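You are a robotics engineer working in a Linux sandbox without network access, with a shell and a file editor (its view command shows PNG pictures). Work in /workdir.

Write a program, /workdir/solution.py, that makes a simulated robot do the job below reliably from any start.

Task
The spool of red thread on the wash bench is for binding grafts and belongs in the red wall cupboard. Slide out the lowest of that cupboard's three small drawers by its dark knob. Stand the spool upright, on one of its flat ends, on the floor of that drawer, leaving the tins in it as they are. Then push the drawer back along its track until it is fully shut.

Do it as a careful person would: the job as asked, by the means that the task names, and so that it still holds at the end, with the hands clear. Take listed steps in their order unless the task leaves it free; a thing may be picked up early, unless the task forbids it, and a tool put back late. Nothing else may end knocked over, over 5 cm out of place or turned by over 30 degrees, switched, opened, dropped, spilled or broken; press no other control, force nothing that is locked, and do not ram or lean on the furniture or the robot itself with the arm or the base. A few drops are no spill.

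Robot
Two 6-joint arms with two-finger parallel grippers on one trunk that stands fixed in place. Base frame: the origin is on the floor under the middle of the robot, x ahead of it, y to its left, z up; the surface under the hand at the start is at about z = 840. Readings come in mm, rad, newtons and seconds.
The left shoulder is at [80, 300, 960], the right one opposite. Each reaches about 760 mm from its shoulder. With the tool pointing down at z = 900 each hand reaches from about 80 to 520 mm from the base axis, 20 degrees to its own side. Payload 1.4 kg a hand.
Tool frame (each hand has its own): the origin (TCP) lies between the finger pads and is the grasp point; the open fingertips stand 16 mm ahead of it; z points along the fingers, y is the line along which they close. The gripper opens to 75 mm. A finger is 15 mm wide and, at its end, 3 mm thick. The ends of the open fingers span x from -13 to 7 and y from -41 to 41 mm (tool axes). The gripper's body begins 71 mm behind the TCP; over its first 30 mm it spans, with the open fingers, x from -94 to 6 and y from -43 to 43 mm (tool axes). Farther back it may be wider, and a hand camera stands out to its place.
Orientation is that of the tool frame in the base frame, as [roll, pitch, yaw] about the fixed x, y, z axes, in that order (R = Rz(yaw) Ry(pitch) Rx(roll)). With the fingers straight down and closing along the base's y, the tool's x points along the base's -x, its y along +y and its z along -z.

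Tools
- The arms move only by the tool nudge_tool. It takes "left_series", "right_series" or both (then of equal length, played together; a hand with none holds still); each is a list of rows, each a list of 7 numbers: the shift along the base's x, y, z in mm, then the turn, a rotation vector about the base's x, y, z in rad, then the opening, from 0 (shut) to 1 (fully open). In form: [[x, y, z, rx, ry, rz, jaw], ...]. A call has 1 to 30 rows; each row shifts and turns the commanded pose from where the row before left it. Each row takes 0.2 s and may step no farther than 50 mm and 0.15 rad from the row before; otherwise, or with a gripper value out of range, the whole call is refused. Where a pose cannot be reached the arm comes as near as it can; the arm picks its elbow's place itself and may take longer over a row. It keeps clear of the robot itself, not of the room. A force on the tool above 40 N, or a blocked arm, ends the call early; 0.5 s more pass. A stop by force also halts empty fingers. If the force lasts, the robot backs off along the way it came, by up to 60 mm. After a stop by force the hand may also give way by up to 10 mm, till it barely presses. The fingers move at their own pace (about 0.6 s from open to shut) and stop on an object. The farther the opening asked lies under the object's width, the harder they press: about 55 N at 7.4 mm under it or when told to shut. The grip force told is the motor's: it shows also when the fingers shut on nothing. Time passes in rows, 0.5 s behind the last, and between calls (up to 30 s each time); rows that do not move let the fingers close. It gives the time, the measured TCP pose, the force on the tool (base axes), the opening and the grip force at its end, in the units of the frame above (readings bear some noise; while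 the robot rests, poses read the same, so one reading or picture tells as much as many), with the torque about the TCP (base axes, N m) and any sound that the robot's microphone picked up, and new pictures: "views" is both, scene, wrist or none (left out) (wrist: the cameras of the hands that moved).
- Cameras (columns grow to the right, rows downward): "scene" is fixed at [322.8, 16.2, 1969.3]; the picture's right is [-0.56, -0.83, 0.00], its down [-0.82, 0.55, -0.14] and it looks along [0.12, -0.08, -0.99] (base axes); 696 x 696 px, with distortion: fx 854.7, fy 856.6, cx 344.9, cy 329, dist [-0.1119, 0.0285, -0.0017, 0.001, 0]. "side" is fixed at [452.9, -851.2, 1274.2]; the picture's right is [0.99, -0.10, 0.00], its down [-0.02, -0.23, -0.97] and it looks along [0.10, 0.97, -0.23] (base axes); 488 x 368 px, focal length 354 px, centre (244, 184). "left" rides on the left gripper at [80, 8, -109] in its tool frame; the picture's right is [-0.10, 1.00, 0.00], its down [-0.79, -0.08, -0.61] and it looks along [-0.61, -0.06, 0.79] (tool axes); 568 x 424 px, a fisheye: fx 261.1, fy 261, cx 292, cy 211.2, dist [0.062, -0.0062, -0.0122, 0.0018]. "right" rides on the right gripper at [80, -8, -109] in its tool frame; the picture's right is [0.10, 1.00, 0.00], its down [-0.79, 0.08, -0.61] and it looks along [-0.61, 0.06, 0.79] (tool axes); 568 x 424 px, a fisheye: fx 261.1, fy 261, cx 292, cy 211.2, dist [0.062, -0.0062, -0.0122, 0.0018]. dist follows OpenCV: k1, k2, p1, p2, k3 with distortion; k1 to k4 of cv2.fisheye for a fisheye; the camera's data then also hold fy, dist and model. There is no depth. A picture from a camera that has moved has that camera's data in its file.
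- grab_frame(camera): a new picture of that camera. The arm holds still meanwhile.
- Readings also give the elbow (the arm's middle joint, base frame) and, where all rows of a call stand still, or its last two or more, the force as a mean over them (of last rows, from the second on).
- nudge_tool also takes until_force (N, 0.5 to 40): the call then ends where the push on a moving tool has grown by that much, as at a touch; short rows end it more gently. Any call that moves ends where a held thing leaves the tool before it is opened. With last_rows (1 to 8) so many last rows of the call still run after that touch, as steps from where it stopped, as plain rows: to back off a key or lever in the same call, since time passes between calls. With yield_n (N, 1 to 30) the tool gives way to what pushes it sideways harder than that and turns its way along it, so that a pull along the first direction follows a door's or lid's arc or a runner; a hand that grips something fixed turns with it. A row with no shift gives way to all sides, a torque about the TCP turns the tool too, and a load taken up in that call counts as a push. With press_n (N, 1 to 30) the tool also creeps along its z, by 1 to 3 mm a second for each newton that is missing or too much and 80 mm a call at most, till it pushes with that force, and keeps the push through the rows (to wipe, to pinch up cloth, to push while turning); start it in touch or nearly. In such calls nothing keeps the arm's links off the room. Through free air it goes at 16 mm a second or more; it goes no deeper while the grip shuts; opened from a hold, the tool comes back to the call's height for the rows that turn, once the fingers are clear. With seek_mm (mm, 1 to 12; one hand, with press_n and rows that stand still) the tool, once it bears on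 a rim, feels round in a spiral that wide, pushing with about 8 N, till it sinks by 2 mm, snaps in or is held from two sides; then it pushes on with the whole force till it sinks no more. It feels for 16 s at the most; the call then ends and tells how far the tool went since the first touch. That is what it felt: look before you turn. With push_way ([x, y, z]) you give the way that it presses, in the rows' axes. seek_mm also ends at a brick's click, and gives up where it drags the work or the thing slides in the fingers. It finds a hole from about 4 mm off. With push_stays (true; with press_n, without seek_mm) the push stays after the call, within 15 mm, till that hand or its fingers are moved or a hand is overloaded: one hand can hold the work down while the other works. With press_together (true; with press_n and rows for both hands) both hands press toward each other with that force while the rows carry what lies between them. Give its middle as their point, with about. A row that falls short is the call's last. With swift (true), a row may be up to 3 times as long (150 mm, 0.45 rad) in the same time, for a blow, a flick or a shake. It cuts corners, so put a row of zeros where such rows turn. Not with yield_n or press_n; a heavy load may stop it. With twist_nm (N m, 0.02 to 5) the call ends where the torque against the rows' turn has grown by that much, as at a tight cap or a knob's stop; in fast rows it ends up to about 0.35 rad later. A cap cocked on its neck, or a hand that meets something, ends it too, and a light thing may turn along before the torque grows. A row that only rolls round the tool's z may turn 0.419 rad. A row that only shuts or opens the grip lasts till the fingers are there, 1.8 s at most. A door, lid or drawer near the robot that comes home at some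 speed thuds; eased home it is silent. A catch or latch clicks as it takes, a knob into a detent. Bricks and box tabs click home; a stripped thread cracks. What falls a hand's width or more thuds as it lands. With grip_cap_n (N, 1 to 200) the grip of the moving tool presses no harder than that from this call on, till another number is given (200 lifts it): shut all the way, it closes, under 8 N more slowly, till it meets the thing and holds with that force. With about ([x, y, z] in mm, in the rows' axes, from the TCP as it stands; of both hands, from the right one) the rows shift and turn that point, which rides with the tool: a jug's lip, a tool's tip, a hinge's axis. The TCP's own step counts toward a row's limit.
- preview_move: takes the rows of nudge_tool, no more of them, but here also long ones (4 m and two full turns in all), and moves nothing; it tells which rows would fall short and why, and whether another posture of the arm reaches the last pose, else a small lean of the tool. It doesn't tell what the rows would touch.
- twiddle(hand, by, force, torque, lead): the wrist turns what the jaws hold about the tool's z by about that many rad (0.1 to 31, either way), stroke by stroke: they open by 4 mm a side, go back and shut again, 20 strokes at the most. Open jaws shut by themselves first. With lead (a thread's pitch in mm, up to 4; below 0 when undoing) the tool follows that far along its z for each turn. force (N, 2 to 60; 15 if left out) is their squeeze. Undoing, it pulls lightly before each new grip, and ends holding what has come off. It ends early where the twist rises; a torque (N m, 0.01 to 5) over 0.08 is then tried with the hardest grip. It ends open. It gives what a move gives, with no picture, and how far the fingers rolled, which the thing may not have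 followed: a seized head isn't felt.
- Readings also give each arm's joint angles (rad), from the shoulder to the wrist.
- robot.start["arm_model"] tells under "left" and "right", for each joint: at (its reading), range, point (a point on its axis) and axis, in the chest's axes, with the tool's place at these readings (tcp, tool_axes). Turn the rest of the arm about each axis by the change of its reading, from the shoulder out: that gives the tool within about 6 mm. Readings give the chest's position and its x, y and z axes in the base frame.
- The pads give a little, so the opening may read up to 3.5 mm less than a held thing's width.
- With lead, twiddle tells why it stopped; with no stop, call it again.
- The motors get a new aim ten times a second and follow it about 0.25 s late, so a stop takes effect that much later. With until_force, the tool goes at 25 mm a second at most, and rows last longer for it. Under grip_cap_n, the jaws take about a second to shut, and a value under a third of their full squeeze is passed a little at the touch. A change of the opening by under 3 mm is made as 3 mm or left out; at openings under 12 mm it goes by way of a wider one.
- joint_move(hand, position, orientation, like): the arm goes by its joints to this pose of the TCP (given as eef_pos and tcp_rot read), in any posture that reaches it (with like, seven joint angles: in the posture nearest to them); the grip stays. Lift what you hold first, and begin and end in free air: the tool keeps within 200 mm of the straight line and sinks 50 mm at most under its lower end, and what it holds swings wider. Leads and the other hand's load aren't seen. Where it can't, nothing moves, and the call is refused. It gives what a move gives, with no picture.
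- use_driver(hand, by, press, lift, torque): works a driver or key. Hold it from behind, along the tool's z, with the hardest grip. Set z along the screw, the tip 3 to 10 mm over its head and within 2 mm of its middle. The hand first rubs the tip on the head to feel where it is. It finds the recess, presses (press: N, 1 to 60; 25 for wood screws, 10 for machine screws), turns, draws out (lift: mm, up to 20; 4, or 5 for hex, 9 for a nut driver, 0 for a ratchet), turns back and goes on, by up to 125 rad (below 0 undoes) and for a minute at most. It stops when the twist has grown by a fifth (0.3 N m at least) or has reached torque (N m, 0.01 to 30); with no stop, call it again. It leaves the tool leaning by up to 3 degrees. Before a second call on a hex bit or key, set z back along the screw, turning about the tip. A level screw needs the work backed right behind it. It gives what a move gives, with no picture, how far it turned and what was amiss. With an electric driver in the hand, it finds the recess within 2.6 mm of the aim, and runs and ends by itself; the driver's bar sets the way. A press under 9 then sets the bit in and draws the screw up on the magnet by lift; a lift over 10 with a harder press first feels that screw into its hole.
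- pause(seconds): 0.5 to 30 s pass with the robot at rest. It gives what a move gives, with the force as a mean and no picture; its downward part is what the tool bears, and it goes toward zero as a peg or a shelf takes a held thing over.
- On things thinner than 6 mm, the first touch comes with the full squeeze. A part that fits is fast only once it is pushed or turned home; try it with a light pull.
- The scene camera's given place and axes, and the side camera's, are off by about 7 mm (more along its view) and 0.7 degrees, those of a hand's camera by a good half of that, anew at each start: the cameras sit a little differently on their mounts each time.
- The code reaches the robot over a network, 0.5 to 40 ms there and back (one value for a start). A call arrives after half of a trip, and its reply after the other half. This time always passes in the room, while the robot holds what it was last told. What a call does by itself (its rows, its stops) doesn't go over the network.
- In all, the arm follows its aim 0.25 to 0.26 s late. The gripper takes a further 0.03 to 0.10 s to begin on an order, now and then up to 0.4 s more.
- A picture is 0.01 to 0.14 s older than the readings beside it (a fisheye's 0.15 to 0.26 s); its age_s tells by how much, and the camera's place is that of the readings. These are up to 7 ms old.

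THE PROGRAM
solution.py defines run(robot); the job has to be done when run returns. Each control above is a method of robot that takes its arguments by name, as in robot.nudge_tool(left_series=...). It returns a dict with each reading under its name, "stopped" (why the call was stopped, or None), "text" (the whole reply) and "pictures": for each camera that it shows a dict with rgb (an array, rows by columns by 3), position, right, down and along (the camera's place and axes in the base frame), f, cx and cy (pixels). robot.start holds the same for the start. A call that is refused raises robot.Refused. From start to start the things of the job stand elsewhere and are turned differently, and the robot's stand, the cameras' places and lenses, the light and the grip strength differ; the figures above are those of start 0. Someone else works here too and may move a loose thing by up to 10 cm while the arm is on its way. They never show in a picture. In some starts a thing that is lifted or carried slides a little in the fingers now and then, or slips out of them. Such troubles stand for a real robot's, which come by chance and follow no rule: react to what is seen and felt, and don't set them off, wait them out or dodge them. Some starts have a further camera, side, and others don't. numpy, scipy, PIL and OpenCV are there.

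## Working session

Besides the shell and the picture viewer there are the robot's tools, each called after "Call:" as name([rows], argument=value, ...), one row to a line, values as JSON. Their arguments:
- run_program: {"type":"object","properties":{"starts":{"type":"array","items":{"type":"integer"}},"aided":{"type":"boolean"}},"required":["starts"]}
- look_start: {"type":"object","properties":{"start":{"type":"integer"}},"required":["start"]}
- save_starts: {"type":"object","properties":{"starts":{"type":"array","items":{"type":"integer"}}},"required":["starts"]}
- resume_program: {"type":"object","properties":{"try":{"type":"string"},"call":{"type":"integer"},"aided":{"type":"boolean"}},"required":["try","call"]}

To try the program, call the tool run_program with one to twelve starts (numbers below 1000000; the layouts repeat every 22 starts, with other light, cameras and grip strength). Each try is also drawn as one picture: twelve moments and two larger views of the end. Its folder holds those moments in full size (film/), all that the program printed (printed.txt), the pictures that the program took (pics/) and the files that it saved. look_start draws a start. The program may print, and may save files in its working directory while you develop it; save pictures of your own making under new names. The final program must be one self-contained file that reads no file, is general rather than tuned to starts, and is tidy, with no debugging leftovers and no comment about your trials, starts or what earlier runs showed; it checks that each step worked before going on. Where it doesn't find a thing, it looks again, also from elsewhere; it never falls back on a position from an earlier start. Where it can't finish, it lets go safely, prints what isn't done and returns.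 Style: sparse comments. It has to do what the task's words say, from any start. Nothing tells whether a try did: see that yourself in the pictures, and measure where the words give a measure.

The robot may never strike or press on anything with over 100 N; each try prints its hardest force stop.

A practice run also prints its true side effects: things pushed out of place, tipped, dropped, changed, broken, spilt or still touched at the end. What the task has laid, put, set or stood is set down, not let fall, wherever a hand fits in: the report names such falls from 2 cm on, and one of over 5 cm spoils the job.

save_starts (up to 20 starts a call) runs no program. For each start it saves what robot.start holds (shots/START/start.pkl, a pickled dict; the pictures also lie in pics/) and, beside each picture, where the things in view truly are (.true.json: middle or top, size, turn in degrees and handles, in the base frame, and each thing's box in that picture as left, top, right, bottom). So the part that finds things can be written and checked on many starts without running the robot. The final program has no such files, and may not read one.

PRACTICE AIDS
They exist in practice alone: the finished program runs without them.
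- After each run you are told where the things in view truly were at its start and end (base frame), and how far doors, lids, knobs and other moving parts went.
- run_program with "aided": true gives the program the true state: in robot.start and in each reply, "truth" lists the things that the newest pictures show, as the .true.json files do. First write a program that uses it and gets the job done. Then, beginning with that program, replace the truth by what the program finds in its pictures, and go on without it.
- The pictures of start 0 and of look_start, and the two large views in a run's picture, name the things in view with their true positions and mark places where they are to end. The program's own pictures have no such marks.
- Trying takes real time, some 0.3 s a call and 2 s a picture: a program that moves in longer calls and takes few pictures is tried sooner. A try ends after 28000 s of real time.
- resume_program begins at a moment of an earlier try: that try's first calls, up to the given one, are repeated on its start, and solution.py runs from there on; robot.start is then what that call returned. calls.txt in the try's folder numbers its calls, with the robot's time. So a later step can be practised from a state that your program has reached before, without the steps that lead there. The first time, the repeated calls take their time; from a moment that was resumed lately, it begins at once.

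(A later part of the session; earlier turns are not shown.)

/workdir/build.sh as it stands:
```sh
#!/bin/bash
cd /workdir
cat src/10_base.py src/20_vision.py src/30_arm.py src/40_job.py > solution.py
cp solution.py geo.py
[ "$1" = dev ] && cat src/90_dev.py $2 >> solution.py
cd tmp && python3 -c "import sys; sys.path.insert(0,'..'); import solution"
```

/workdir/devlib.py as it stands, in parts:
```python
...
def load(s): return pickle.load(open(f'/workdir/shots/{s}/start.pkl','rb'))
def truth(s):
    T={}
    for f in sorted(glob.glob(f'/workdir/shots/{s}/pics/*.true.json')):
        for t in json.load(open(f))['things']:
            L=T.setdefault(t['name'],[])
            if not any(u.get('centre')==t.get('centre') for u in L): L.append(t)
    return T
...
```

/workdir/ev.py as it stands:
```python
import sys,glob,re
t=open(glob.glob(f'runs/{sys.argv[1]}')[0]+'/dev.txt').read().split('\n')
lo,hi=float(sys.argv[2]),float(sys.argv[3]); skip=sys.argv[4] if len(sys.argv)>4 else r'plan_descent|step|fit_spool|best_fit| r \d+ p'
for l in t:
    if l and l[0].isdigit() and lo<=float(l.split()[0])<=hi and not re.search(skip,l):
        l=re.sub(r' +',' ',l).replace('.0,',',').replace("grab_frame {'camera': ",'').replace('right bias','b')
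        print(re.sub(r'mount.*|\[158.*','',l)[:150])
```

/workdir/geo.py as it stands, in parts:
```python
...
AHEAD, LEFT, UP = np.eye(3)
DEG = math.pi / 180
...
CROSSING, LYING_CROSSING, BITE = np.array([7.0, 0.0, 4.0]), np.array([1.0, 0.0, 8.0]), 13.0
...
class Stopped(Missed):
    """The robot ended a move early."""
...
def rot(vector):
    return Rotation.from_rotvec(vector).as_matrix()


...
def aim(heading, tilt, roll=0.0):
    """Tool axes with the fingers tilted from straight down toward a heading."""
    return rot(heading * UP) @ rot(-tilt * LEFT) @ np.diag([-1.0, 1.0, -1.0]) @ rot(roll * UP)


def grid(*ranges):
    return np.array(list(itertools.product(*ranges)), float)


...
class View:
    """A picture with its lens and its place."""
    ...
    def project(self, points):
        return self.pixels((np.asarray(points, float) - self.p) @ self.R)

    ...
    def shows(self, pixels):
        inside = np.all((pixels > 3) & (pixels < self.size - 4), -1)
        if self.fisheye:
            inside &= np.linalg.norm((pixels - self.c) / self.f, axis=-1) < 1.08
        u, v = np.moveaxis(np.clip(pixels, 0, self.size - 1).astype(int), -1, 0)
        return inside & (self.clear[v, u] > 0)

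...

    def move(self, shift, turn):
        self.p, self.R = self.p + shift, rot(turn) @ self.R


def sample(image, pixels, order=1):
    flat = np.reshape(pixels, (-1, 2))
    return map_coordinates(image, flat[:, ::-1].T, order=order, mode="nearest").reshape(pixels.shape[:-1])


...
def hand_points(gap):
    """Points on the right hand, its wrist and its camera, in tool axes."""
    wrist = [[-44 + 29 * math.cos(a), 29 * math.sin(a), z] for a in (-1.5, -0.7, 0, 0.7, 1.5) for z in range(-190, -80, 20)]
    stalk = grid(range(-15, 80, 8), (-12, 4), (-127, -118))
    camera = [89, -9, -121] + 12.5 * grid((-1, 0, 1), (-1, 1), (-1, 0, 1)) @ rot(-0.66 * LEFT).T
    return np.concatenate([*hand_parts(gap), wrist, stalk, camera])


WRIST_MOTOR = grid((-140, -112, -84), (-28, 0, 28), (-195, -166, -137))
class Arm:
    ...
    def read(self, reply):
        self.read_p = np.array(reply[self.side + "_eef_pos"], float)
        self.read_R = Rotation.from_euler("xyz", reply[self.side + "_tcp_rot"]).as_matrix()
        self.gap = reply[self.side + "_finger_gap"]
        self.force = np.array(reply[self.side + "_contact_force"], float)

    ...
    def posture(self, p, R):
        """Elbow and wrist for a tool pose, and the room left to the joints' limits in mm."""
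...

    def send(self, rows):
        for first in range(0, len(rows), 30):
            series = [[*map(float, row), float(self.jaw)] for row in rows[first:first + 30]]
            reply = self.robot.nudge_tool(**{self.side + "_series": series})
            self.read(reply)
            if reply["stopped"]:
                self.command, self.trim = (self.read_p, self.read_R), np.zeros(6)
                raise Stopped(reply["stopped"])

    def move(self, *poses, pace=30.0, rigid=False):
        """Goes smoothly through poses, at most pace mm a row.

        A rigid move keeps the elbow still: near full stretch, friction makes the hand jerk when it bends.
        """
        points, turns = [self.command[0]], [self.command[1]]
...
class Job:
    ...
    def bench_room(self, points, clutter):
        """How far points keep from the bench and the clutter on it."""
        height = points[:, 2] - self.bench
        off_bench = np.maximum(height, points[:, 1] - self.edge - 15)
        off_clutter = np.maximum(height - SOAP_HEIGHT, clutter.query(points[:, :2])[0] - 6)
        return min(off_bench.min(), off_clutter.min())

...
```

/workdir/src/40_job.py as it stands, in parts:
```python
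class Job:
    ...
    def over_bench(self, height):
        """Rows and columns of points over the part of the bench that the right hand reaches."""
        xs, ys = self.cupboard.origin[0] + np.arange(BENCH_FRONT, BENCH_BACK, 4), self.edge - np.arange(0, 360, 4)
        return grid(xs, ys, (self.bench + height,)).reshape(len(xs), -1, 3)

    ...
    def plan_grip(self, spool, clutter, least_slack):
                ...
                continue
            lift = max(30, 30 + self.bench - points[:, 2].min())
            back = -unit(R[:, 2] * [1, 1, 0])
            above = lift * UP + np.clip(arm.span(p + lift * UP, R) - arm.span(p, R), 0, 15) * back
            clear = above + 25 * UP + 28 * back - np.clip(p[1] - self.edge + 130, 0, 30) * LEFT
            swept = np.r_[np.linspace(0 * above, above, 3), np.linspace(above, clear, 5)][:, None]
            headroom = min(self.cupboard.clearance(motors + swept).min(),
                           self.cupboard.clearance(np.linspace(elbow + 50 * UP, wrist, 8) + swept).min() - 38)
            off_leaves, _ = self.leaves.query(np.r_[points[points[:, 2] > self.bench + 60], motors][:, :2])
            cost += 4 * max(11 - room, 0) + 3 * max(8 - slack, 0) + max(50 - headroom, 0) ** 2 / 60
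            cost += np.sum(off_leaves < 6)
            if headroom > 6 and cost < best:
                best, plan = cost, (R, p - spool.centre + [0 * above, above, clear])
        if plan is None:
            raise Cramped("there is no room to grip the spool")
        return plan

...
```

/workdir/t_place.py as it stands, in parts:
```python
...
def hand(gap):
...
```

```bash
cd /workdir && python3 ev.py 022_start0 160 222 'plan_descent|best_fit|fit_spool' | awk 'NR<=14 || NR%3==0' | head -50
```

```text
160 #131 r 7 p [555.8, -327.1, 866.5] F [4.8, 0.1, -1.1] gap 30.4 []
160 step -> False miss [ 10.3 4.2 -23.9] [ 0.9 -5.5 0.8]
162 #132 r 5 p [547.6, -327.6, 883.9] F [6, -0.9, -0.8] gap 30.4 []
162 step -> False miss [ 2.1 3.7 -6.5] [ 0.6 -5.6 1. ]
163 #133 r 3 p [545.2, -329, 885.5] F [4.2, 0.3, -1.8] gap 30.4 []
163 step -> False miss [-0.3 2.3 -4.9] [ 0.2 -5.2 0.5]
164 #134 r 2 p [545.1, -330.7, 890.1] F [4.1, 1.1, -2.0] gap 30.4 []
164 step -> False miss [-0.4 0.6 -0.3] [-0.1 -5.6 0.2]
165 #135 r 2 p [545.2, -331.5, 890.0] F [3.1, 0, -1.2] gap 30.4 []
165 step -> False miss [-0.3 -0.2 -0.4] [-0.2 -5.5 0.1]
166 #136 r 2 p [545.2, -331.5, 890.0] F [2.8, -0.7, -0.8] gap 30.4 []
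166 step -> False miss [-0.3 -0.2 -0.4] [-0.2 -5.5 0.1]
167 #137 r 2 p [545, -331.4, 889.9] F [1, 1.2, -1.6] gap 30.4 []
167 step -> False miss [-0.5 -0.1 -0.5] [-0.2 -5.4 -0. ]
168 #138 r 5 p [513.7, -365.9, 916.6] F [4.4, 0.1, 1.3] gap 30.4 []
168 check_hold -> None [ 1. 0. 12.3] axis tilt 142.4 roll 0.0
171 #141 'right'} [([392, -332, 1010.0], 95)] 
179 #143 r 8 p [490.4, -404.5, 904.9] F [5.3, -0.3, 1.4] gap 30.4 []
180 step -> False miss [-12.3 3.9 5.4] [-11.1 -1.8 3.9]
182 #146 r 2 p [509.7, -413.2, 908.1] F [2.5, 0.2, 1.5] gap 30.4 []
183 step -> False miss [-10.5 0.1 -1. ] [-10.5 0. 3.9]
185 #149 r 2 p [508.8, -413.4, 908.4] F [-6.1, 2.2, -2.6] gap 30.4 []
189 #151 r 3 p [514.1, -416.1, 899.5] F [-1.9, 1.1, 0.7] gap 30.3 []
192 #154 r 3 p [515.7, -416.5, 894.1] F [-1, -0.2, -0.2] gap 30.3 []
195 #157 r 3 p [517.2, -416.6, 887.8] F [-2.6, 0.8, 0.8] gap 30.3 []
199 #160 r 3 p [518.7, -417.5, 883.8] F [-3.6, 0.9, -0.4] gap 30.3 []
202 #163 r 3 p [519.5, -418.1, 879.4] F [-4.2, 1.1, 0.9] gap 30.3 []
204 lower -> None miss [-0.2 -5.2 0.5] [-10.5 -0.1 3.7]
208 step -> False miss [-11.8 -0.6 -8.9] [-10. 1.1 3.8]
210 #169 r 2 p [511.7, -412.6, 906.2] F [4.9, -2.6, 0.3] gap 74.8 []
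211 step -> False miss [-7.5 2.5 -0.7] [-10.4 0. 3.6]
213 #172 r 2 p [512.7, -410.9, 908.2] F [-2.3, -0.1, -0.5] gap 74.8 []
214 step -> False miss [-6.9 2.3 -1. ] [-10.4 -0.1 3.5]
216 #175 r 3 p [512.2, -410.2, 942.9] F [0.7, -1, 0.8] gap 74.8 ['right hand out of reach, approached as far as the arm can: row 1 (row 1: joint 4 at 
217 step -> False miss [ -9. 2.2 -47.5] [-10.6 -0.9 3.4]
219 #178 r 2 p [510.6, -412.6, 941.0] F [3.4, -0.4, 1.8] gap 74.8 []
220 step -> False miss [ -9.4 0.8 -48. ] [-10.6 -0.8 3.4]
220 set_down -> None 
```

```bash
cd /workdir && python3 ev.py 022_start0 218 268 'plan_descent|best_fit' | grep -v "step ->" | head -50; ls runs/022_start0 runs/022_start0/film; cat show.py
```

```text
218 #177 r 2 p [510.8, -412, 941.6] F [-0.6, 1.1, -0.7] gap 74.8 []
219 #178 r 2 p [510.6, -412.6, 941.0] F [3.4, -0.4, 1.8] gap 74.8 []
220 #179 r 2 p [510.6, -412.6, 941.0] F [3.1, -0.5, 0.2] gap 74.8 []
220 #180 r 2 p [510.5, -412.7, 941.0] F [1.9, -0.9, 1.2] gap 74.8 []
220 set_down -> None 
227 #181 r 29 p [373.8, -321.1, 966.8] F [1.7, -1, 2.3] gap 74.8 []
228 #182 r 2 p [373.8, -321.1, 966.8] F [3, 0.1, 1.4] gap 74.8 []
228 #183 'right'} [([503, -397, 855.0], 90)] 
230 #184 r 7 p [326.9, -390.2, 903.5] F [0.1, 0.7, 2.1] gap 74.8 []
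230 #185 'right'} [([503, -397, 855.0], 90)] 
230 fit_spool -> (([ 601.8 -410.6 829.4], [ 0.1 -0. 1. ]), 0.75) axis [ 4.6 -1.1 57.1]
230 fit_spool -> (([ 504.5 -410. 847.9], [1. 0. 0.]), 0.29) axis [57.3 1.5 0. ]
230 fit_spool -> (([ 502.9 -405. 851.4], [-0. -1. -0.]), 1.00) axis [ -1.9 -57.3 -0.1]
230 fit_spool -> (([ 514.4 -395.3 849. ], [ 0.5 -0.9 -0. ]), 0.61) axis [ 26.2 -50.9 -0. ]
230 fit_spool -> (([ 503.5 -405.1 851.2], [-0. -1. -0.]), 1.00) axis [ -2.8 -57.2 -0.1]
230 fit_spool -> (([ 505.6 -417.4 850.3], [-0.2 -1. 0. ]), 0.49) axis [ -9.8 -56.4 0. ]
230 fit_spool -> (([ 503.6 -405.1 851.2], [-0.1 -1. -0. ]), 1.00) axis [ -2.9 -57.2 -0. ]
230 spot_spool -> ([ 502.9 -405. 855.7], [-0. -1. -0.]) b [0. 0. 4.3] twist [-0.1 0. 0. ] 
230 plan_grip -> (R(h78 t46 r0), [[ -1.3 -13.9 6.3] [ -3. -21.9 36.3] [ -8.9 -49.3 61.3]]) 
234 #186 r 22 p [439.6, -431.5, 864.1] F [-3.7, 3.6, 0.9] gap 74.8 ['right hand out of reach, approached as far as the arm can: row 16 (row 16: joint 
234 #187 'right'} [([503, -397, 855.0], 90)] 
234 fit_spool -> (([ 497.5 -402.6 855. ], [-0. -1. -0.]), 0.96) axis [ -0.1 -57.3 -0.1]
234 fit_spool -> (([ 497.5 -402.6 855. ], [-0. -1. -0.]), 0.96) axis [ -0.1 -57.3 -0.1]
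234 fit_spool -> (([ 500.4 -403.4 853.9], [-0.1 -1. -0. ]), 0.41) axis [ -4.8 -57.1 -0. ]
234 fit_spool -> (([ 553. -267.8 853.6], [0. 0. 1.]), 0.51) axis [ 0.5 1.3 57.3]
234 spot_spool -> ([ 497.5 -402.6 855.7], [-0. -1. -0.]) b [0. 0. 5.1] twist [-0.1 0. -0. ] 
234 plan_grip -> (R(h80 t44 r0), [[ -0.9 -13.8 6.4] [ -2.3 -21.9 36.4] [ -7.2 -49.5 61.4]]) 
237 #188 r 6 p [443.4, -426.9, 856.8] F [-1.8, -11.8, 10.4] gap 74.8 []
239 #189 r 6 p [460.2, -400.3, 855.9] F [-4.9, 3.2, 0.8] gap 74.8 []
240 #190 r 4 p [460.3, -415.1, 855.9] F [-3.4, 3.8, 0.4] gap 74.8 []
241 #191 r 2 p [460.6, -416.3, 855.8] F [-4.5, 5, -1.0] gap 74.8 []
242 #192 r 2 p [460.6, -416.4, 855.8] F [-3.9, 4.1, 0.3] gap 74.8 []
243 #193 r 2 p [460.6, -416.4, 855.8] F [-3.6, 4.4, 0.5] gap 74.8 []
244 #194 r 2 p [460.7, -416.5, 855.8] F [-3.3, 4, 0.7] gap 74.8 []
244 #195 'right'} [([509, -371, 855.0], 90)] 
244 fit_spool -> (([ 499.7 -402.7 858. ], [-0. -1. -0.]), 0.47) axis [ -1.8 -57.3 -0. ]
244 fit_spool -> (([ 499.7 -402.7 858. ], [-0. -1. -0.]), 0.47) axis [ -1.8 -57.3 -0. ]
244 fit_spool -> (([ 499.7 -402.7 858. ], [-0. -1. -0.]), 0.47) axis [ -1.8 -57.3 -0. ]
244 spot_spool -> None b [0. 0. 5.1] twist [-0.1 0. -0. ] 
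244 RAISED Missed the spool did not stay in its place
245 #196 r 4 p [456.9, -440, 877.8] F [-7, 6.6, -0.5] gap 74.8 ['right hand out of reach, approached as far as the arm can: row 3 (row 3: joint 4, 6 a
246 #197 r 2 p [457.3, -440.4, 878.2] F [-3.9, 3.5, 0.1] gap 74.8 []
247 #198 r 2 p [457.3, -440.4, 878.2] F [-4.3, 4.2, 0.2] gap 74.8 []
248 #199 r 2 p [457.3, -440.5, 878.2] F [-3.5, 4.1, 0.0] gap 74.8 []
249 #200 r 2 p [457.3, -440.5, 878.2] F [-3.7, 3.9, 0.4] gap 74.8 []
250 #201 r 2 p [457.4, -440.8, 878.3] F [-3.1, 4.2, 0.4] gap 74.8 []
251 #202 r 2 p [457.4, -440.8, 878.3] F [-4.1, 3.5, -0.5] gap 74.8 []
256 #203 r 23 p [347, -302.5, 964.5] F [-0.6, -1.2, -2.2] gap 74.8 []
257 #204 r 2 p [347.1, -302.5, 964.5] F [-1.3, -2, -1.9] gap 74.8 []
257 #205 'right'} [([509, -371, 855.0], 90)] 
runs/022_start0:
calls.txt
dev.txt
film
film.png
log.pkl
pics
printed.txt
solution.py

runs/022_start0/film:
00_0s.png
01_22s.png
02_49s.png
03_64s.png
04_88s.png
05_112s.png
06_140s.png
07_177s.png
08_219s.png
09_265s.png
10_336s.png
11_395s.png
import sys,pickle,glob
from devlib import *
run=glob.glob(f'runs/{sys.argv[1]}*')[0]
L,F=pickle.load(open(run+'/log.pkl','rb'))
ims=[]
for a in sys.argv[2:]:
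    i=int(a); o=L[i][2]; pic=list(o['pictures'].values())[0]; rgb=pic['rgb']
    if rgb.shape[0]>600: k=600/696
    else: k=1.1
    im=crop(rgb,(0,0,rgb.shape[1],rgb.shape[0]),k,.65)
    for n in (6,7):
        fs=[f for f in F if f[0]==i and f[1]==n]
        if not fs: continue
        f=max(fs,key=lambda f:f[2][:,0].sum()) if n==7 else fs[-1]
        for P,ok in f[3]:
            for (u,v),o in zip(P,ok*np.ones(len(P))): cv2.circle(im,(int((u+.5)*k),int((v+.5)*k)),1,(0,255,0) if o else (255,128,0),-1)
    cv2.putText(im,a,(5,20),0,.7,(0,255,255),2); ims.append(im)
cv2.imwrite('tmp/a.png',tile(ims,min(3,len(ims))))
```

```bash
cd /workdir && cat > t_set.py <<'E'
from geo import *
from devlib import *
class Rb: pass
r=Rb(); r.start=load(0); j=Job(r); a=j.right
for x in (460,480,500,530,560):
  for y in (-270,-330,-400,-460):
    out=[]
    for h in range(-150,151,10):
        R=aim(h*DEG,-42*DEG); p=np.array([x,y,880.])
        s=[a.posture(p+k*UP,R)[2] for k in (0,40,70)]
        out.append((min(s),h,np.round(s)))
    out.sort(key=lambda o:-o[0])
    print(x,y,[(h,list(s)) for _,h,s in out[:3]])
E
python3 t_set.py | sed 's/np.float64//g'
```

```text
460 -270 [(-110, [(41.0), (41.0), (41.0)]), (110, [(61.0), (51.0), (41.0)]), (120, [(38.0), (38.0), (38.0)])]
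460 -330 [(110, [(41.0), (41.0), (41.0)]), (-110, [(61.0), (51.0), (41.0)]), (-120, [(38.0), (38.0), (38.0)])]
460 -400 [(100, [(40.0), (40.0), (40.0)]), (-120, [(59.0), (50.0), (40.0)]), (-130, [(36.0), (36.0), (36.0)])]
460 -460 [(90, [(44.0), (44.0), (44.0)]), (-130, [(52.0), (52.0), (43.0)]), (-140, [(28.0), (28.0), (28.0)])]
480 -270 [(-110, [(39.0), (39.0), (39.0)]), (110, [(58.0), (49.0), (39.0)]), (120, [(35.0), (35.0), (35.0)])]
480 -330 [(110, [(39.0), (39.0), (39.0)]), (-110, [(58.0), (49.0), (39.0)]), (-120, [(35.0), (35.0), (35.0)])]
480 -400 [(100, [(40.0), (40.0), (40.0)]), (-120, [(56.0), (49.0), (39.0)]), (-130, [(32.0), (32.0), (32.0)])]
480 -460 [(90, [(44.0), (44.0), (44.0)]), (-130, [(48.0), (48.0), (43.0)]), (-140, [(24.0), (24.0), (24.0)])]
500 -270 [(-110, [(37.0), (37.0), (37.0)]), (110, [(56.0), (47.0), (36.0)]), (120, [(32.0), (32.0), (32.0)])]
500 -330 [(110, [(37.0), (37.0), (37.0)]), (-110, [(56.0), (47.0), (36.0)]), (-120, [(32.0), (32.0), (32.0)])]
500 -400 [(100, [(39.0), (39.0), (39.0)]), (-120, [(52.0), (47.0), (37.0)]), (-130, [(28.0), (28.0), (28.0)])]
500 -460 [(-130, [(44.0), (44.0), (41.0)]), (90, [(44.0), (44.0), (41.0)]), (100, [(20.0), (20.0), (20.0)])]
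530 -270 [(-110, [(35.0), (35.0), (35.0)]), (110, [(52.0), (41.0), (31.0)]), (120, [(29.0), (29.0), (29.0)])]
530 -330 [(110, [(35.0), (35.0), (35.0)]), (-110, [(52.0), (41.0), (31.0)]), (-120, [(29.0), (29.0), (29.0)])]
530 -400 [(100, [(38.0), (38.0), (38.0)]), (-120, [(48.0), (43.0), (33.0)]), (-130, [(24.0), (24.0), (24.0)])]
530 -460 [(-130, [(39.0), (39.0), (38.0)]), (90, [(44.0), (41.0), (31.0)]), (100, [(20.0), (20.0), (20.0)])]
560 -270 [(-110, [(33.0), (33.0), (33.0)]), (120, [(25.0), (25.0), (25.0)]), (110, [(46.0), (33.0), (22.0)])]
560 -330 [(110, [(33.0), (33.0), (33.0)]), (-120, [(25.0), (25.0), (25.0)]), (-110, [(46.0), (33.0), (22.0)])]
560 -400 [(100, [(37.0), (37.0), (34.0)]), (-120, [(44.0), (36.0), (26.0)]), (-130, [(20.0), (20.0), (20.0)])]
560 -460 [(-130, [(34.0), (34.0), (28.0)]), (100, [(21.0), (21.0), (21.0)]), (90, [(30.0), (21.0), (13.0)])]
```

View /workdir/runs/022_start4/film.png

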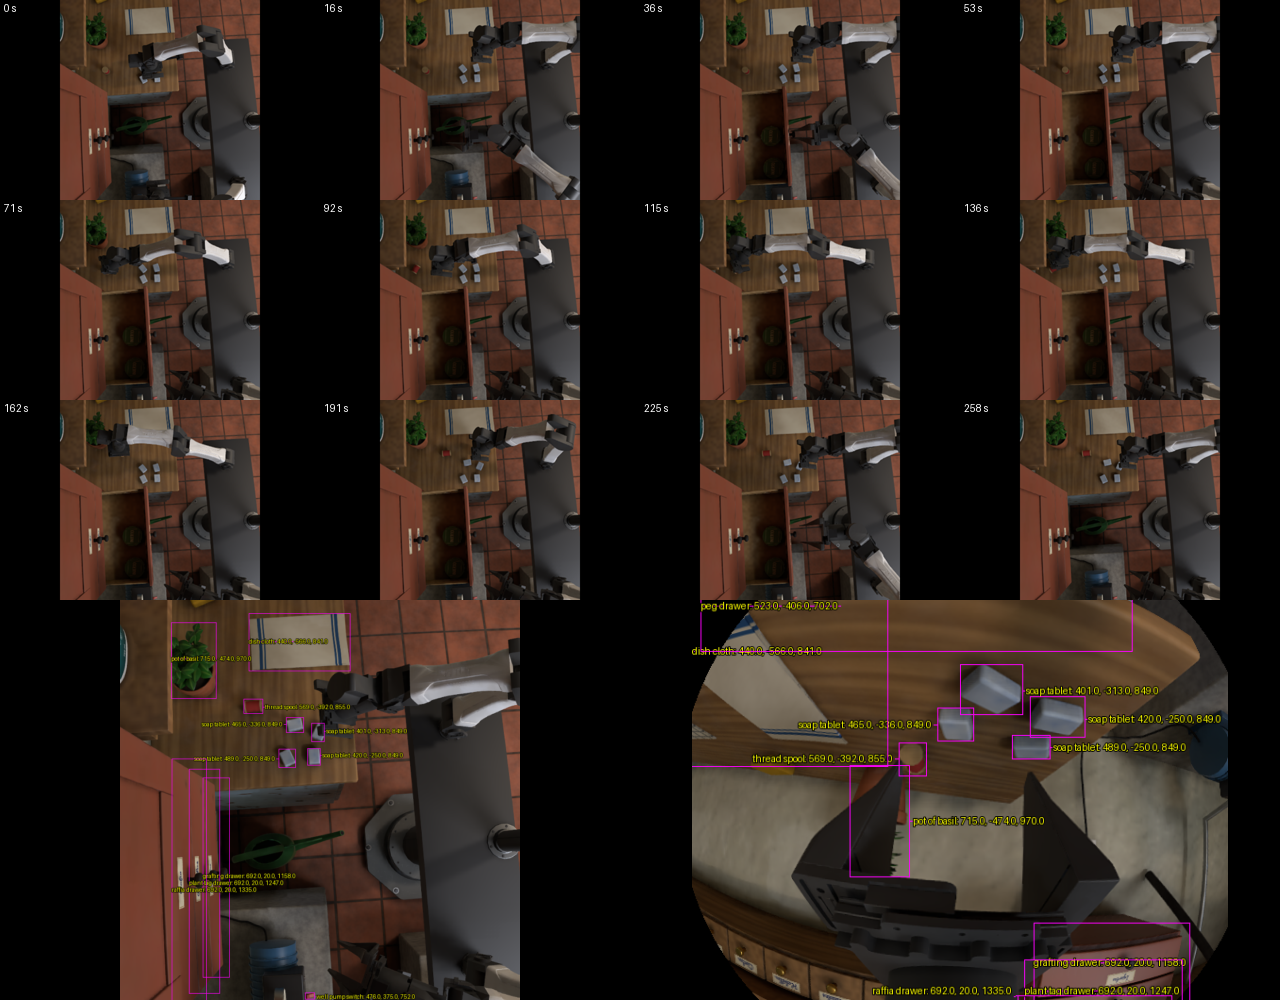

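```bash
cd /workdir && python3 ev.py 022_start4 80 200 'plan_descent|best_fit|fit_spool|step' | awk '!/ r [23] p/' | cut -c1-125 | head -64
```

```text
81 #53 r 9 p [683.3, -295.5, 882.1] F [9.7, 1.6, 0.3] gap 29.8 []
83 #55 r 4 p [685.6, -295.5, 888.9] F [8.8, 0.7, 0.0] gap 41.8 []
84 #56 r 5 p [687, -295, 964.1] F [0.5, -0.5, 0.8] gap 41.8 ['right hand out of reach, approached as far as the arm can: row 
84 TIPPED
84 RAISED Missed tipped for practice
88 #57 r 16 p [404.1, -329.6, 1015.7] F [3.7, 0, 1.7] gap 41.8 []
89 #59 'right'} [([734, -319, 855.0], 90)] 
92 #60 r 11 p [568.8, -293.3, 953.9] F [-5.2, -0.7, -1.3] gap 74.6 []
92 #61 'right'} [([734, -319, 855.0], 90)] 
92 spot_spool -> ([ 736.2 -324.4 855.5], [-0.6 -0.8 0. ]) b [-0. -0. 6.7] twist [-3.5 2.3 0. ] 
92 plan_grip -> (R(h22 t49 r0), [[-10.1 -9.5 6. ] [-15.3 -11.6 36. ] [-41.2 -22. 61. ]]) 
95 #62 r 10 p [691.1, -343.5, 898.9] F [-7.7, 0.7, 0.2] gap 74.6 []
95 #63 'right'} [([734, -319, 855.0], 90)] 
95 spot_spool -> ([ 733.5 -321.4 855.5], [-0.6 -0.8 0. ]) b [-0. -0. 0.9] twist [-3.4 2.3 0. ] 
95 plan_grip -> (R(h22 t49 r0), [[-10. -9.5 6. ] [-15.6 -11.7 36. ] [-41.5 -22.2 61. ]]) 
97 #64 r 6 p [718.2, -335.9, 881.7] F [-9.2, 0.9, -0.7] gap 74.6 []
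100 #68 'right'} [([734, -319, 855.0], 90)] 
100 spot_spool -> ([ 731.8 -319. 855.5], [-0.6 -0.8 0. ]) b [-0. -0. -1.8] twist [-3.3 2.2 0. ] 
107 #76 'right'} [([734, -319, 855.0], 90)] 
107 spot_spool -> ([ 731.5 -319.2 855.5], [-0.6 -0.8 0. ]) b [-0. -0. -2.7] twist [-3.2 2.2 0. ] 
114 #84 'right'} [([734, -319, 855.0], 90)] 
114 spot_spool -> ([ 731.4 -320.1 855.5], [-0.6 -0.8 0. ]) b [-0. 0. -2.4] twist [-3.2 2.1 0. ] 
116 #87 'right'} [([734, -319, 855.0], 90)] 
116 spot_spool -> ([ 730.9 -321.2 855.5], [-0.6 -0.8 0. ]) b [-0. -0. -2.2] twist [-3.1 2.1 0. ] 
117 #88 r 4 p [722, -332.7, 882.5] F [-5.9, 0.7, -0.3] gap 74.6 []
132 close_in -> ([ 730.9 -321.2 855.5], [-0.6 -0.8 0. ]) 
134 #105 r 4 p [724.4, -331.1, 866.4] F [-7, 1.3, -0.1] gap 30.4 []
136 #106 r 7 p [715.9, -331.9, 880.6] F [4.5, 0.2, -2.2] gap 30.4 []
139 #109 r 4 p [687.7, -342.9, 912.7] F [7.6, -0.9, 0.8] gap 30.4 []
139 #110 'right'} [([711, -330, 901.0], 91)] 
139 check_hold -> None [ 0.2 0. 13. ] axis tilt -40.8 roll -0.0
139 RAISED Missed the spool is not held so that it fits into the drawer
143 #111 r 17 p [401, -334.3, 1014.5] F [2.2, -0.8, 0.4] gap 30.4 []
143 #112 'right'} [([422, -335, 1001.0], 104)] 
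143 check_hold -> None [ 0.2 0. 13. ] axis tilt -40.8 roll -0.0
146 #113 r 10 p [537.7, -384.5, 978.8] F [-2.2, 0.5, -1.7] gap 30.4 ['right hand out of reach, approached as far as the arm c
148 #114 r 8 p [536.3, -386.2, 891.7] F [5.6, -1.3, 0.8] gap 30.4 []
153 #117 r 11 p [560.3, -393, 899.0] F [-6.1, 1.5, -0.6] gap 30.4 []
162 lower -> None miss [ 6.2 -0.8 8.4] [-0.1 -0.5 0.2]
163 #126 r 4 p [563.7, -393.8, 885.9] F [-3.8, 1.1, 0.1] gap 75.0 []
165 #127 r 7 p [553.8, -392, 900.2] F [0.9, 0.4, -1.2] gap 75.0 []
166 #128 r 7 p [554.3, -391.1, 925.0] F [1.7, -0.9, -0.4] gap 75.0 ["right hand out of reach, approached as far as the arm ca
172 set_down -> None 
174 #135 r 11 p [375.3, -322.9, 945.1] F [2.4, -2, 0.9] gap 75.0 []
175 #137 'right'} [([569, -392, 855.0], 90)] 
178 #138 r 9 p [374.4, -324.1, 916.8] F [-3.5, -0.3, -2.2] gap 75.0 []
178 #139 'right'} [([569, -392, 855.0], 90)] 
180 #140 r 10 p [545.2, -289.3, 884.7] F [-6.4, -1, -0.2] gap 75.0 []
180 #141 'right'} [([569, -392, 855.0], 90)] 
180 spot_spool -> ([ 571.1 -393.1 855.5], [ 1. -0. 0.]) b [0. 0. 7.1] twist [0. 0.1 0. ] 
183 #142 r 10 p [403.9, -383.6, 874.5] F [3.5, -0.5, 0.6] gap 75.0 []
183 #143 'right'} [([569, -392, 855.0], 90)] 
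183 spot_spool -> None b [0. 0. 7.1] twist [0. 0.1 0. ] 
185 #144 r 8 p [404, -412.6, 940.2] F [-1.9, 1.8, -0.8] gap 75.0 []
185 #145 'right'} [([569, -392, 855.0], 90)] 
188 #146 r 12 p [546.8, -286.7, 877.2] F [-5.1, -1.2, -0.7] gap 75.0 []
188 #147 'right'} [([569, -392, 855.0], 90)] 
188 spot_spool -> ([ 569.1 -391. 855.5], [ 1. -0. 0.]) b [0. 0. 6.9] twist [ 0. 0.3 -0. ] 
191 #148 r 10 p [400, -383, 874.4] F [3.7, -0.5, -0.3] gap 75.0 []
191 #149 'right'} [([569, -392, 855.0], 90)] 
191 spot_spool -> None b [0. 0. 6.9] twist [ 0. 0.3 -0. ] 
194 #150 r 10 p [374.1, -364.8, 935.7] F [-1, -1.3, -3.1] gap 75.0 []
194 #151 'right'} [([569, -392, 855.0], 90)] 
194 RAISED Failed the spool was not found on the bench
```

```bash
cd /workdir && python3 - <<'E'
import re
p='src/30_arm.py'; s=open(p).read()
old=s[s.index("    def send(self, rows):"):s.index("    def move(self")]
new='''    def send(self, rows):
        """Plays rows. Where they are stopped or fall short, the robot drops the rest of the command."""
        short = False
        for first in range(0, len(rows), 30):
            series = [[*map(float, row), float(self.jaw)] for row in rows[first:first + 30]]
            reply = self.robot.nudge_tool(**{self.side + "_series": series})
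            self.read(reply)
            short = short or "out of reach" in reply["text"]
            if short or reply["stopped"]:
                self.command, self.trim = (self.read_p, self.read_R), np.zeros(6)
            if reply["stopped"]:
                raise Stopped(reply["stopped"])

'''
s=s.replace(old,new); open(p,'w').write(s)
E
./build.sh; cat > t_20.py <<'E'
from geo import *
from devlib import *
np.set_printoptions(precision=0, suppress=True, linewidth=200)
class Rb: pass
for s in range(22):
    T=truth(s); c=np.array(T['thread spool'][0]['centre']); b=T['pot of basil'][0] if 'pot of basil' in T else None
    print(s,c, b and b['centre'], b and b.get('size'), b and round(math.dist(c[:2],b['centre'][:2])))
E
python3 t_20.py; python3 t_plan.py | cut -c1-62
```

```text
0 [ 549. -297.  862.] [710.0, -521.0, 965.0] [160.0, 160.0, 250.0] 276
1 [ 658. -311.  862.] [710.0, -471.0, 965.0] [160.0, 160.0, 250.0] 168
2 [ 645. -303.  862.] [710.0, -471.0, 965.0] [160.0, 160.0, 250.0] 180
3 [ 590. -206.  862.] [710.0, -471.0, 965.0] [160.0, 160.0, 250.0] 291
4 [ 679. -305.  862.] [710.0, -471.0, 965.0] [160.0, 160.0, 250.0] 169
5 [ 536. -266.  862.] [710.0, -471.0, 965.0] [160.0, 160.0, 250.0] 269
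6 [ 476. -237.  862.] [710.0, -471.0, 965.0] [160.0, 160.0, 250.0] 331
7 [ 682. -296.  862.] [710.0, -471.0, 965.0] [160.0, 160.0, 250.0] 177
8 [ 727. -216.  862.] [710.0, -471.0, 965.0] [160.0, 160.0, 250.0] 256
9 [ 625. -248.  862.] [710.0, -471.0, 965.0] [160.0, 160.0, 250.0] 239
10 [ 637. -320.  862.] [760.0, -521.0, 965.0] [160.0, 160.0, 250.0] 236
11 [ 584. -263.  862.] [760.0, -521.0, 965.0] [160.0, 160.0, 250.0] 312
12 [ 602. -219.  862.] [710.0, -471.0, 965.0] [160.0, 160.0, 250.0] 274
13 [ 779. -279.  862.] [710.0, -521.0, 965.0] [160.0, 160.0, 250.0] 252
14 [ 617. -254.  862.] [710.0, -471.0, 965.0] [160.0, 160.0, 250.0] 236
15 [ 668. -288.  862.] [710.0, -471.0, 965.0] [160.0, 160.0, 250.0] 188
16 [ 518. -217.  862.] [710.0, -471.0, 965.0] [160.0, 160.0, 250.0] 318
17 [ 750. -241.  862.] [760.0, -471.0, 965.0] [160.0, 160.0, 250.0] 230
18 [ 657. -292.  862.] [760.0, -521.0, 965.0] [160.0, 160.0, 250.0] 251
19 [ 760. -250.  862.] [760.0, -471.0, 965.0] [160.0, 160.0, 250.0] 221
20 [ 713. -324.  862.] [710.0, -471.0, 965.0] [160.0, 160.0, 250.0] 147
21 [ 578. -300.  862.] [710.0, -521.0, 965.0] [160.0, 160.0, 250.0] 257
head 71 0 58 h0 t52 r0 [ 1.  0. 17.] slack 124 | [-64. 113.] t
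head 126 1 64 h2 t59 r0 [ 0.  0. 17.] slack 113 | [-57. 112.] 
head 138 2 64 h20 t59 r0 [ 0.  0. 17.] slack 115 | [-57. 112.]
head 47 3 64 h8 t52 r0 [ 1.  0. 17.] slack 145 | [-56. 114.] t
head 127 4 64 h10 t59 r0 [ 0.  0. 17.] slack 90 | [-57. 112.] 
head 90 5 64 h0 t52 r0 [ 1.  0. 17.] slack 113 | [-55. 114.] t
head 58 6 64 h-20 t59 r0 [ 0. -0. 17.] slack 58 | [-57. 112.] 
head 108 7 64 h0 t59 r0 [ 0.  0. 17.] slack 90 | [-57. 112.] t
head 56 8 64 h28 t59 r0 [ 0.  0. 17.] slack 29 | [-54. 112.] t
head 75 9 64 h0 t59 r0 [ 0.  0. 17.] slack 127 | [-57. 112.] t
head 95 10 67 h0 t59 r0 [ 0.  0. 17.] slack 129 | [-47. 113.] 
head 48 11 67 h6 t59 r0 [ 0.  0. 17.] slack 118 | [-47. 113.] 
head 52 12 64 h0 t52 r0 [ 1.  0. 17.] slack 134 | [-55. 114.] 
head 9 13 58 h-14 t63 r0 [-7.  2. 25.] slack 6 | [-73. 121.] t
head 70 14 64 h-10 t59 r0 [ 0. -0. 17.] slack 125 | [-57. 112.
head 120 15 64 h20 t59 r0 [ 0.  0. 17.] slack 94 | [-57. 112.]
head 48 16 64 h0 t59 r0 [ 0.  0. 17.] slack 77 | [-57. 112.] t
head 53 17 72 h0 t55 r0 [-4.  0. 24.] slack 9 | [-45. 119.] t8
head 58 18 67 h-10 t59 r0 [ 0. -0. 17.] slack 111 | [-47. 113.
head 65 19 72 h4 t56 r0 [-6. -0. 26.] slack 6 | [-44. 121.] t8
head 152 20 64 h18 t58 r0 [ 0.  0. 17.] slack 45 | [-54. 113.]
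head 76 21 58 h0 t52 r0 [ 1.  0. 17.] slack 141 | [-68. 113.] 
```

```bash
cd /workdir && cat > t_20.py <<'E'
from geo import *
from devlib import *
np.set_printoptions(precision=0, suppress=True, linewidth=200)
class Rb: pass
s=20
r=Rb(); r.start=load(s); T=truth(s); j=Job(r); j.lane=-95
j.cupboard.origin=np.array(T['grafting drawer'][0]['handles'][0])-[5.5,0,0]; j.cupboard.out=158
c=np.array(T['thread spool'][0]['centre']); b=np.array(T['pot of basil'][0]['centre'])
print([t['centre'] for t in T['soap tablet']])
cl=np.concatenate([np.array(t['centre'])+grid(range(-20,21,5),range(-15,16,5),(9,))@rot(t['yaw']*DEG*UP).T for t in T['soap tablet']])
tree=cKDTree(cl[:,:2]); hand=hand_points(75)
for h in range(-40,41,10):
  for t in (52,58):
    R=aim(h*DEG,t*DEG); p=c+9*UP-R@CROSSING; pts=p+hand@R.T; m=p+WRIST_MOTOR@R.T
    hi=np.r_[pts[pts[:,2]>900],m]
    print(h,t,'room %.0f'%j.bench_room(pts,tree),'basil %.0f'%np.linalg.norm(hi[:,:2]-b[:2],axis=1).min(), 'slack %.0f'%j.right.posture(p,R)[2])
E
python3 t_20.py; grep -h "plan_grip" runs/0*_start20/dev.txt runs/0*_start42/dev.txt runs/0*_start64/dev.txt 2>/dev/null | cut -c1-60
```

```text
[[390.0, -353.0, 849.0], [460.0, -353.0, 849.0], [390.0, -408.0, 849.0], [460.0, -408.0, 849.0]]
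-40 52 room 23 basil 92 slack -1
-40 58 room 13 basil 102 slack 17
-30 52 room 23 basil 87 slack 15
-30 58 room 13 basil 94 slack 35
-20 52 room 23 basil 84 slack 26
-20 58 room 13 basil 89 slack 47
-10 52 room 23 basil 85 slack 32
-10 58 room 13 basil 86 slack 54
0 52 room 23 basil 87 slack 33
0 58 room 13 basil 86 slack 55
10 52 room 23 basil 85 slack 30
10 58 room 13 basil 87 slack 52
20 52 room 23 basil 76 slack 22
20 58 room 13 basil 76 slack 43
30 52 room 23 basil 69 slack 8
30 58 room 13 basil 67 slack 28
40 52 room 23 basil 67 slack -9
40 58 room 13 basil 64 slack 8
56 plan_grip -> (R(h0 t58 r0), [[  0.3   0.   17.1] [ -5.8  
59 plan_grip -> (R(h0 t58 r0), [[  0.3   0.   17.1] [ -6.2  
72 plan_grip -> (R(h32 t58 r0), [[  0.3   0.2  17.1] [ -4.9 
75 plan_grip -> (R(h0 t52 r0), [[  1.2   0.   17. ] [ -6.4  
58 plan_grip -> (R(h0 t58 r0), [[  0.3   0.   17.1] [ -5.8  
60 plan_grip -> (R(h0 t58 r0), [[  0.3   0.   17.1] [ -6.2  
```

```bash
cd /workdir && python3 - <<'E'
p='src/40_job.py'; s=open(p).read()
s=s.replace('''            off_leaves, _ = self.leaves.query(np.r_[points[points[:, 2] > self.bench + 60], motors][:, :2])
''','''            high = np.r_[points[points[:, 2] > self.bench + 60], motors]
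''').replace('''            cost += np.sum(off_leaves < 6)
''','''            cost += 0.15 * self.leaves.query_ball_point(high[:, :2], 25, return_length=True).max()
''')
open(p,'w').write(s)
p='t_plan.py'; s=open(p).read()
import re
s=re.sub(r"    j.leaves=.*\n", """    v=View(r.start['pictures']['scene']); pl=j.over_bench(170); at=v.project(pl); seen,red,blue=v.shows(at),sample(v.red,at),sample(v.blue,at)
    g=seen&(red<np.median(red[seen])-.55)&(blue<np.median(blue[seen])+.2); j.leaves=cKDTree(pl[g,:2]); print('%4d'%g.sum(),pl[g,:2].mean(0),end=' ')
""", s)
open(p,'w').write(s)
E
./build.sh; python3 t_plan.py | cut -c1-72
```

```text
   5 [ 635. -480.] head 71 0 58 h0 t52 r0 [ 1.  0. 17.] slack 124 | [-64
 697 [ 699. -468.] head 126 1 64 h2 t59 r0 [ 0.  0. 17.] slack 113 | [-5
 863 [ 695. -459.] head 138 2 64 h20 t59 r0 [ 0.  0. 17.] slack 115 | [-
 321 [ 677. -454.] head 47 3 64 h8 t52 r0 [ 1.  0. 17.] slack 145 | [-56
 614 [ 691. -445.] head 71 4 64 h-28 t59 r0 [ 0. -0. 17.] slack 72 | [-5
  49 [ 667. -399.] head 90 5 64 h0 t52 r0 [ 1.  0. 17.] slack 113 | [-55
   0 [nan nan] head 58 6 64 h-20 t59 r0 [ 0. -0. 17.] slack 58 | [-57. 1
 520 [ 694. -448.] head 108 7 64 h0 t59 r0 [ 0.  0. 17.] slack 90 | [-57
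 243 [ 682. -409.] head 56 8 64 h28 t59 r0 [ 0.  0. 17.] slack 29 | [-54
 320 [ 672. -430.] head 75 9 64 h0 t59 r0 [ 0.  0. 17.] slack 127 | [-57
 322 [ 734. -471.] head 95 10 67 h0 t59 r0 [ 0.  0. 17.] slack 129 | [-4
 885 [ 744. -501.] head 48 11 67 h6 t59 r0 [ 0.  0. 17.] slack 118 | [-4
 152 [ 663. -412.] head 52 12 64 h0 t52 r0 [ 1.  0. 17.] slack 134 | [-5
 772 [ 701. -507.] head 9 13 58 h-14 t63 r0 [-7.  2. 25.] slack 6 | [-73
 899 [ 703. -441.] head 70 14 64 h-10 t59 r0 [ 0. -0. 17.] slack 125 | [
 486 [ 692. -434.] head 120 15 64 h20 t59 r0 [ 0.  0. 17.] slack 94 | [-
 259 [ 701. -411.] head 48 16 64 h0 t59 r0 [ 0.  0. 17.] slack 77 | [-57
 691 [ 740. -452.] head 53 17 72 h0 t55 r0 [-4.  0. 24.] slack 9 | [-45.
  83 [ 706. -524.] head 58 18 67 h-10 t59 r0 [ 0. -0. 17.] slack 111 | [
 381 [ 734. -425.] head 65 19 72 h4 t56 r0 [-6. -0. 26.] slack 6 | [-44.
 138 [ 672. -454.] head 136 20 64 h0 t58 r0 [ 0.  0. 17.] slack 55 | [-5
 843 [ 696. -515.] head 76 21 58 h0 t52 r0 [ 1.  0. 17.] slack 141 | [-6/workdir/t_plan.py:13: RuntimeWarning: Mean of empty slice.
  g=seen&(red<np.median(red[seen])-.55)&(blue<np.median(blue[seen])+.2); j.leaves=cKDTree(pl[g,:2]); print('%4d'%g.sum(),pl[g,:2].mean(0),end=' ')
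numpy/_core/_methods.py:136: RuntimeWarning: invalid value encountered in divide
  ret = um.true_divide(
```

```bash
cd /workdir && python3 ev.py 022_start13 66 92 'plan_descent|best_fit|fit_spool|step' | cut -c1-125 | tail -28
```

```text
68 #35 r 9 p [736.7, -273.9, 959.1] F [-4.1, 0.5, 1.8] gap 0.0 []
69 #36 r 2 p [737.5, -273.9, 948.2] F [-5.7, -0.9, 2.1] gap 0.0 []
70 #37 r 2 p [738.2, -274.2, 949.7] F [-2, -0.3, 1.1] gap 0.0 []
70 #38 'right'} [([779, -279, 862.0], 0)] 
70 spot_spool -> ([ 777.2 -280.9 862.1], [0. 0. 1.]) b [ 0. 0. -8.8] twist [0.2 1.6 0. ] 
71 #39 r 5 p [772.5, -281.1, 929.9] F [-6.3, 0, 1.6] gap 0.0 []
72 #40 r 2 p [772.3, -280.9, 926.8] F [-6.4, -0.2, 0.7] gap 0.0 []
72 #41 'right'} [([779, -279, 862.0], 0)] 
72 spot_spool -> ([ 775.9 -282.4 862.1], [0. 0. 1.]) b [ 0. 0. -9.6] twist [0.2 1.8 0. ] 
73 #42 r 2 p [772, -281.8, 923.1] F [0.9, 0.6, 2.0] gap 0.0 []
74 #43 r 2 p [771.6, -282.4, 916.5] F [0.9, 0.7, 1.4] gap 0.0 []
74 #44 'right'} [([779, -279, 862.0], 0)] 
74 spot_spool -> ([ 775.8 -282.3 862.1], [0. 0. 1.]) b [ 0. 0. -9.7] twist [-0.1 1.9 -0. ] 
76 #45 r 8 p [771, -282.9, 905.2] F [-2.3, 0.4, 2.0] gap 0.0 []
78 #46 r 3 p [771.2, -282.8, 905.2] F [0.1, -0.2, 2.5] gap 0.0 []
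79 #47 r 3 p [770.6, -282.8, 903.0] F [-0.1, -0.3, 1.6] gap 0.0 []
80 #48 r 3 p [770.8, -283, 900.9] F [-0.8, 0, 1.8] gap 0.0 []
81 #49 r 3 p [770.6, -283.2, 899.5] F [-1.1, 0.5, 1.9] gap 0.0 []
82 #50 r 3 p [770.9, -283, 898.7] F [-1.7, 1, 2.7] gap 0.0 []
83 #51 r 3 p [771.2, -283.1, 898.5] F [-4.1, 0.3, 3.0] gap 0.0 []
83 lower -> None miss [ 1.1 -0.8 -2.3] [-0.3 -0.7 -0. ]
87 #52 r 15 p [730, -284.8, 896.6] F [4.5, 0.1, -0.7] gap 0.0 []
87 draw_nearer -> None 
89 #53 r 7 p [725.6, -286.8, 902.3] F [4.9, -0.7, -3.7] gap 0.0 []
90 #54 r 4 p [725.5, -286.1, 912.6] F [2.8, 0, -1.9] gap 0.0 []
91 #55 r 3 p [725.6, -285.7, 919.1] F [4.4, 0, -2.1] gap 0.0 []
92 #56 r 4 p [723, -285, 954.3] F [-0.3, -0.8, -2.5] gap 0.0 []
```

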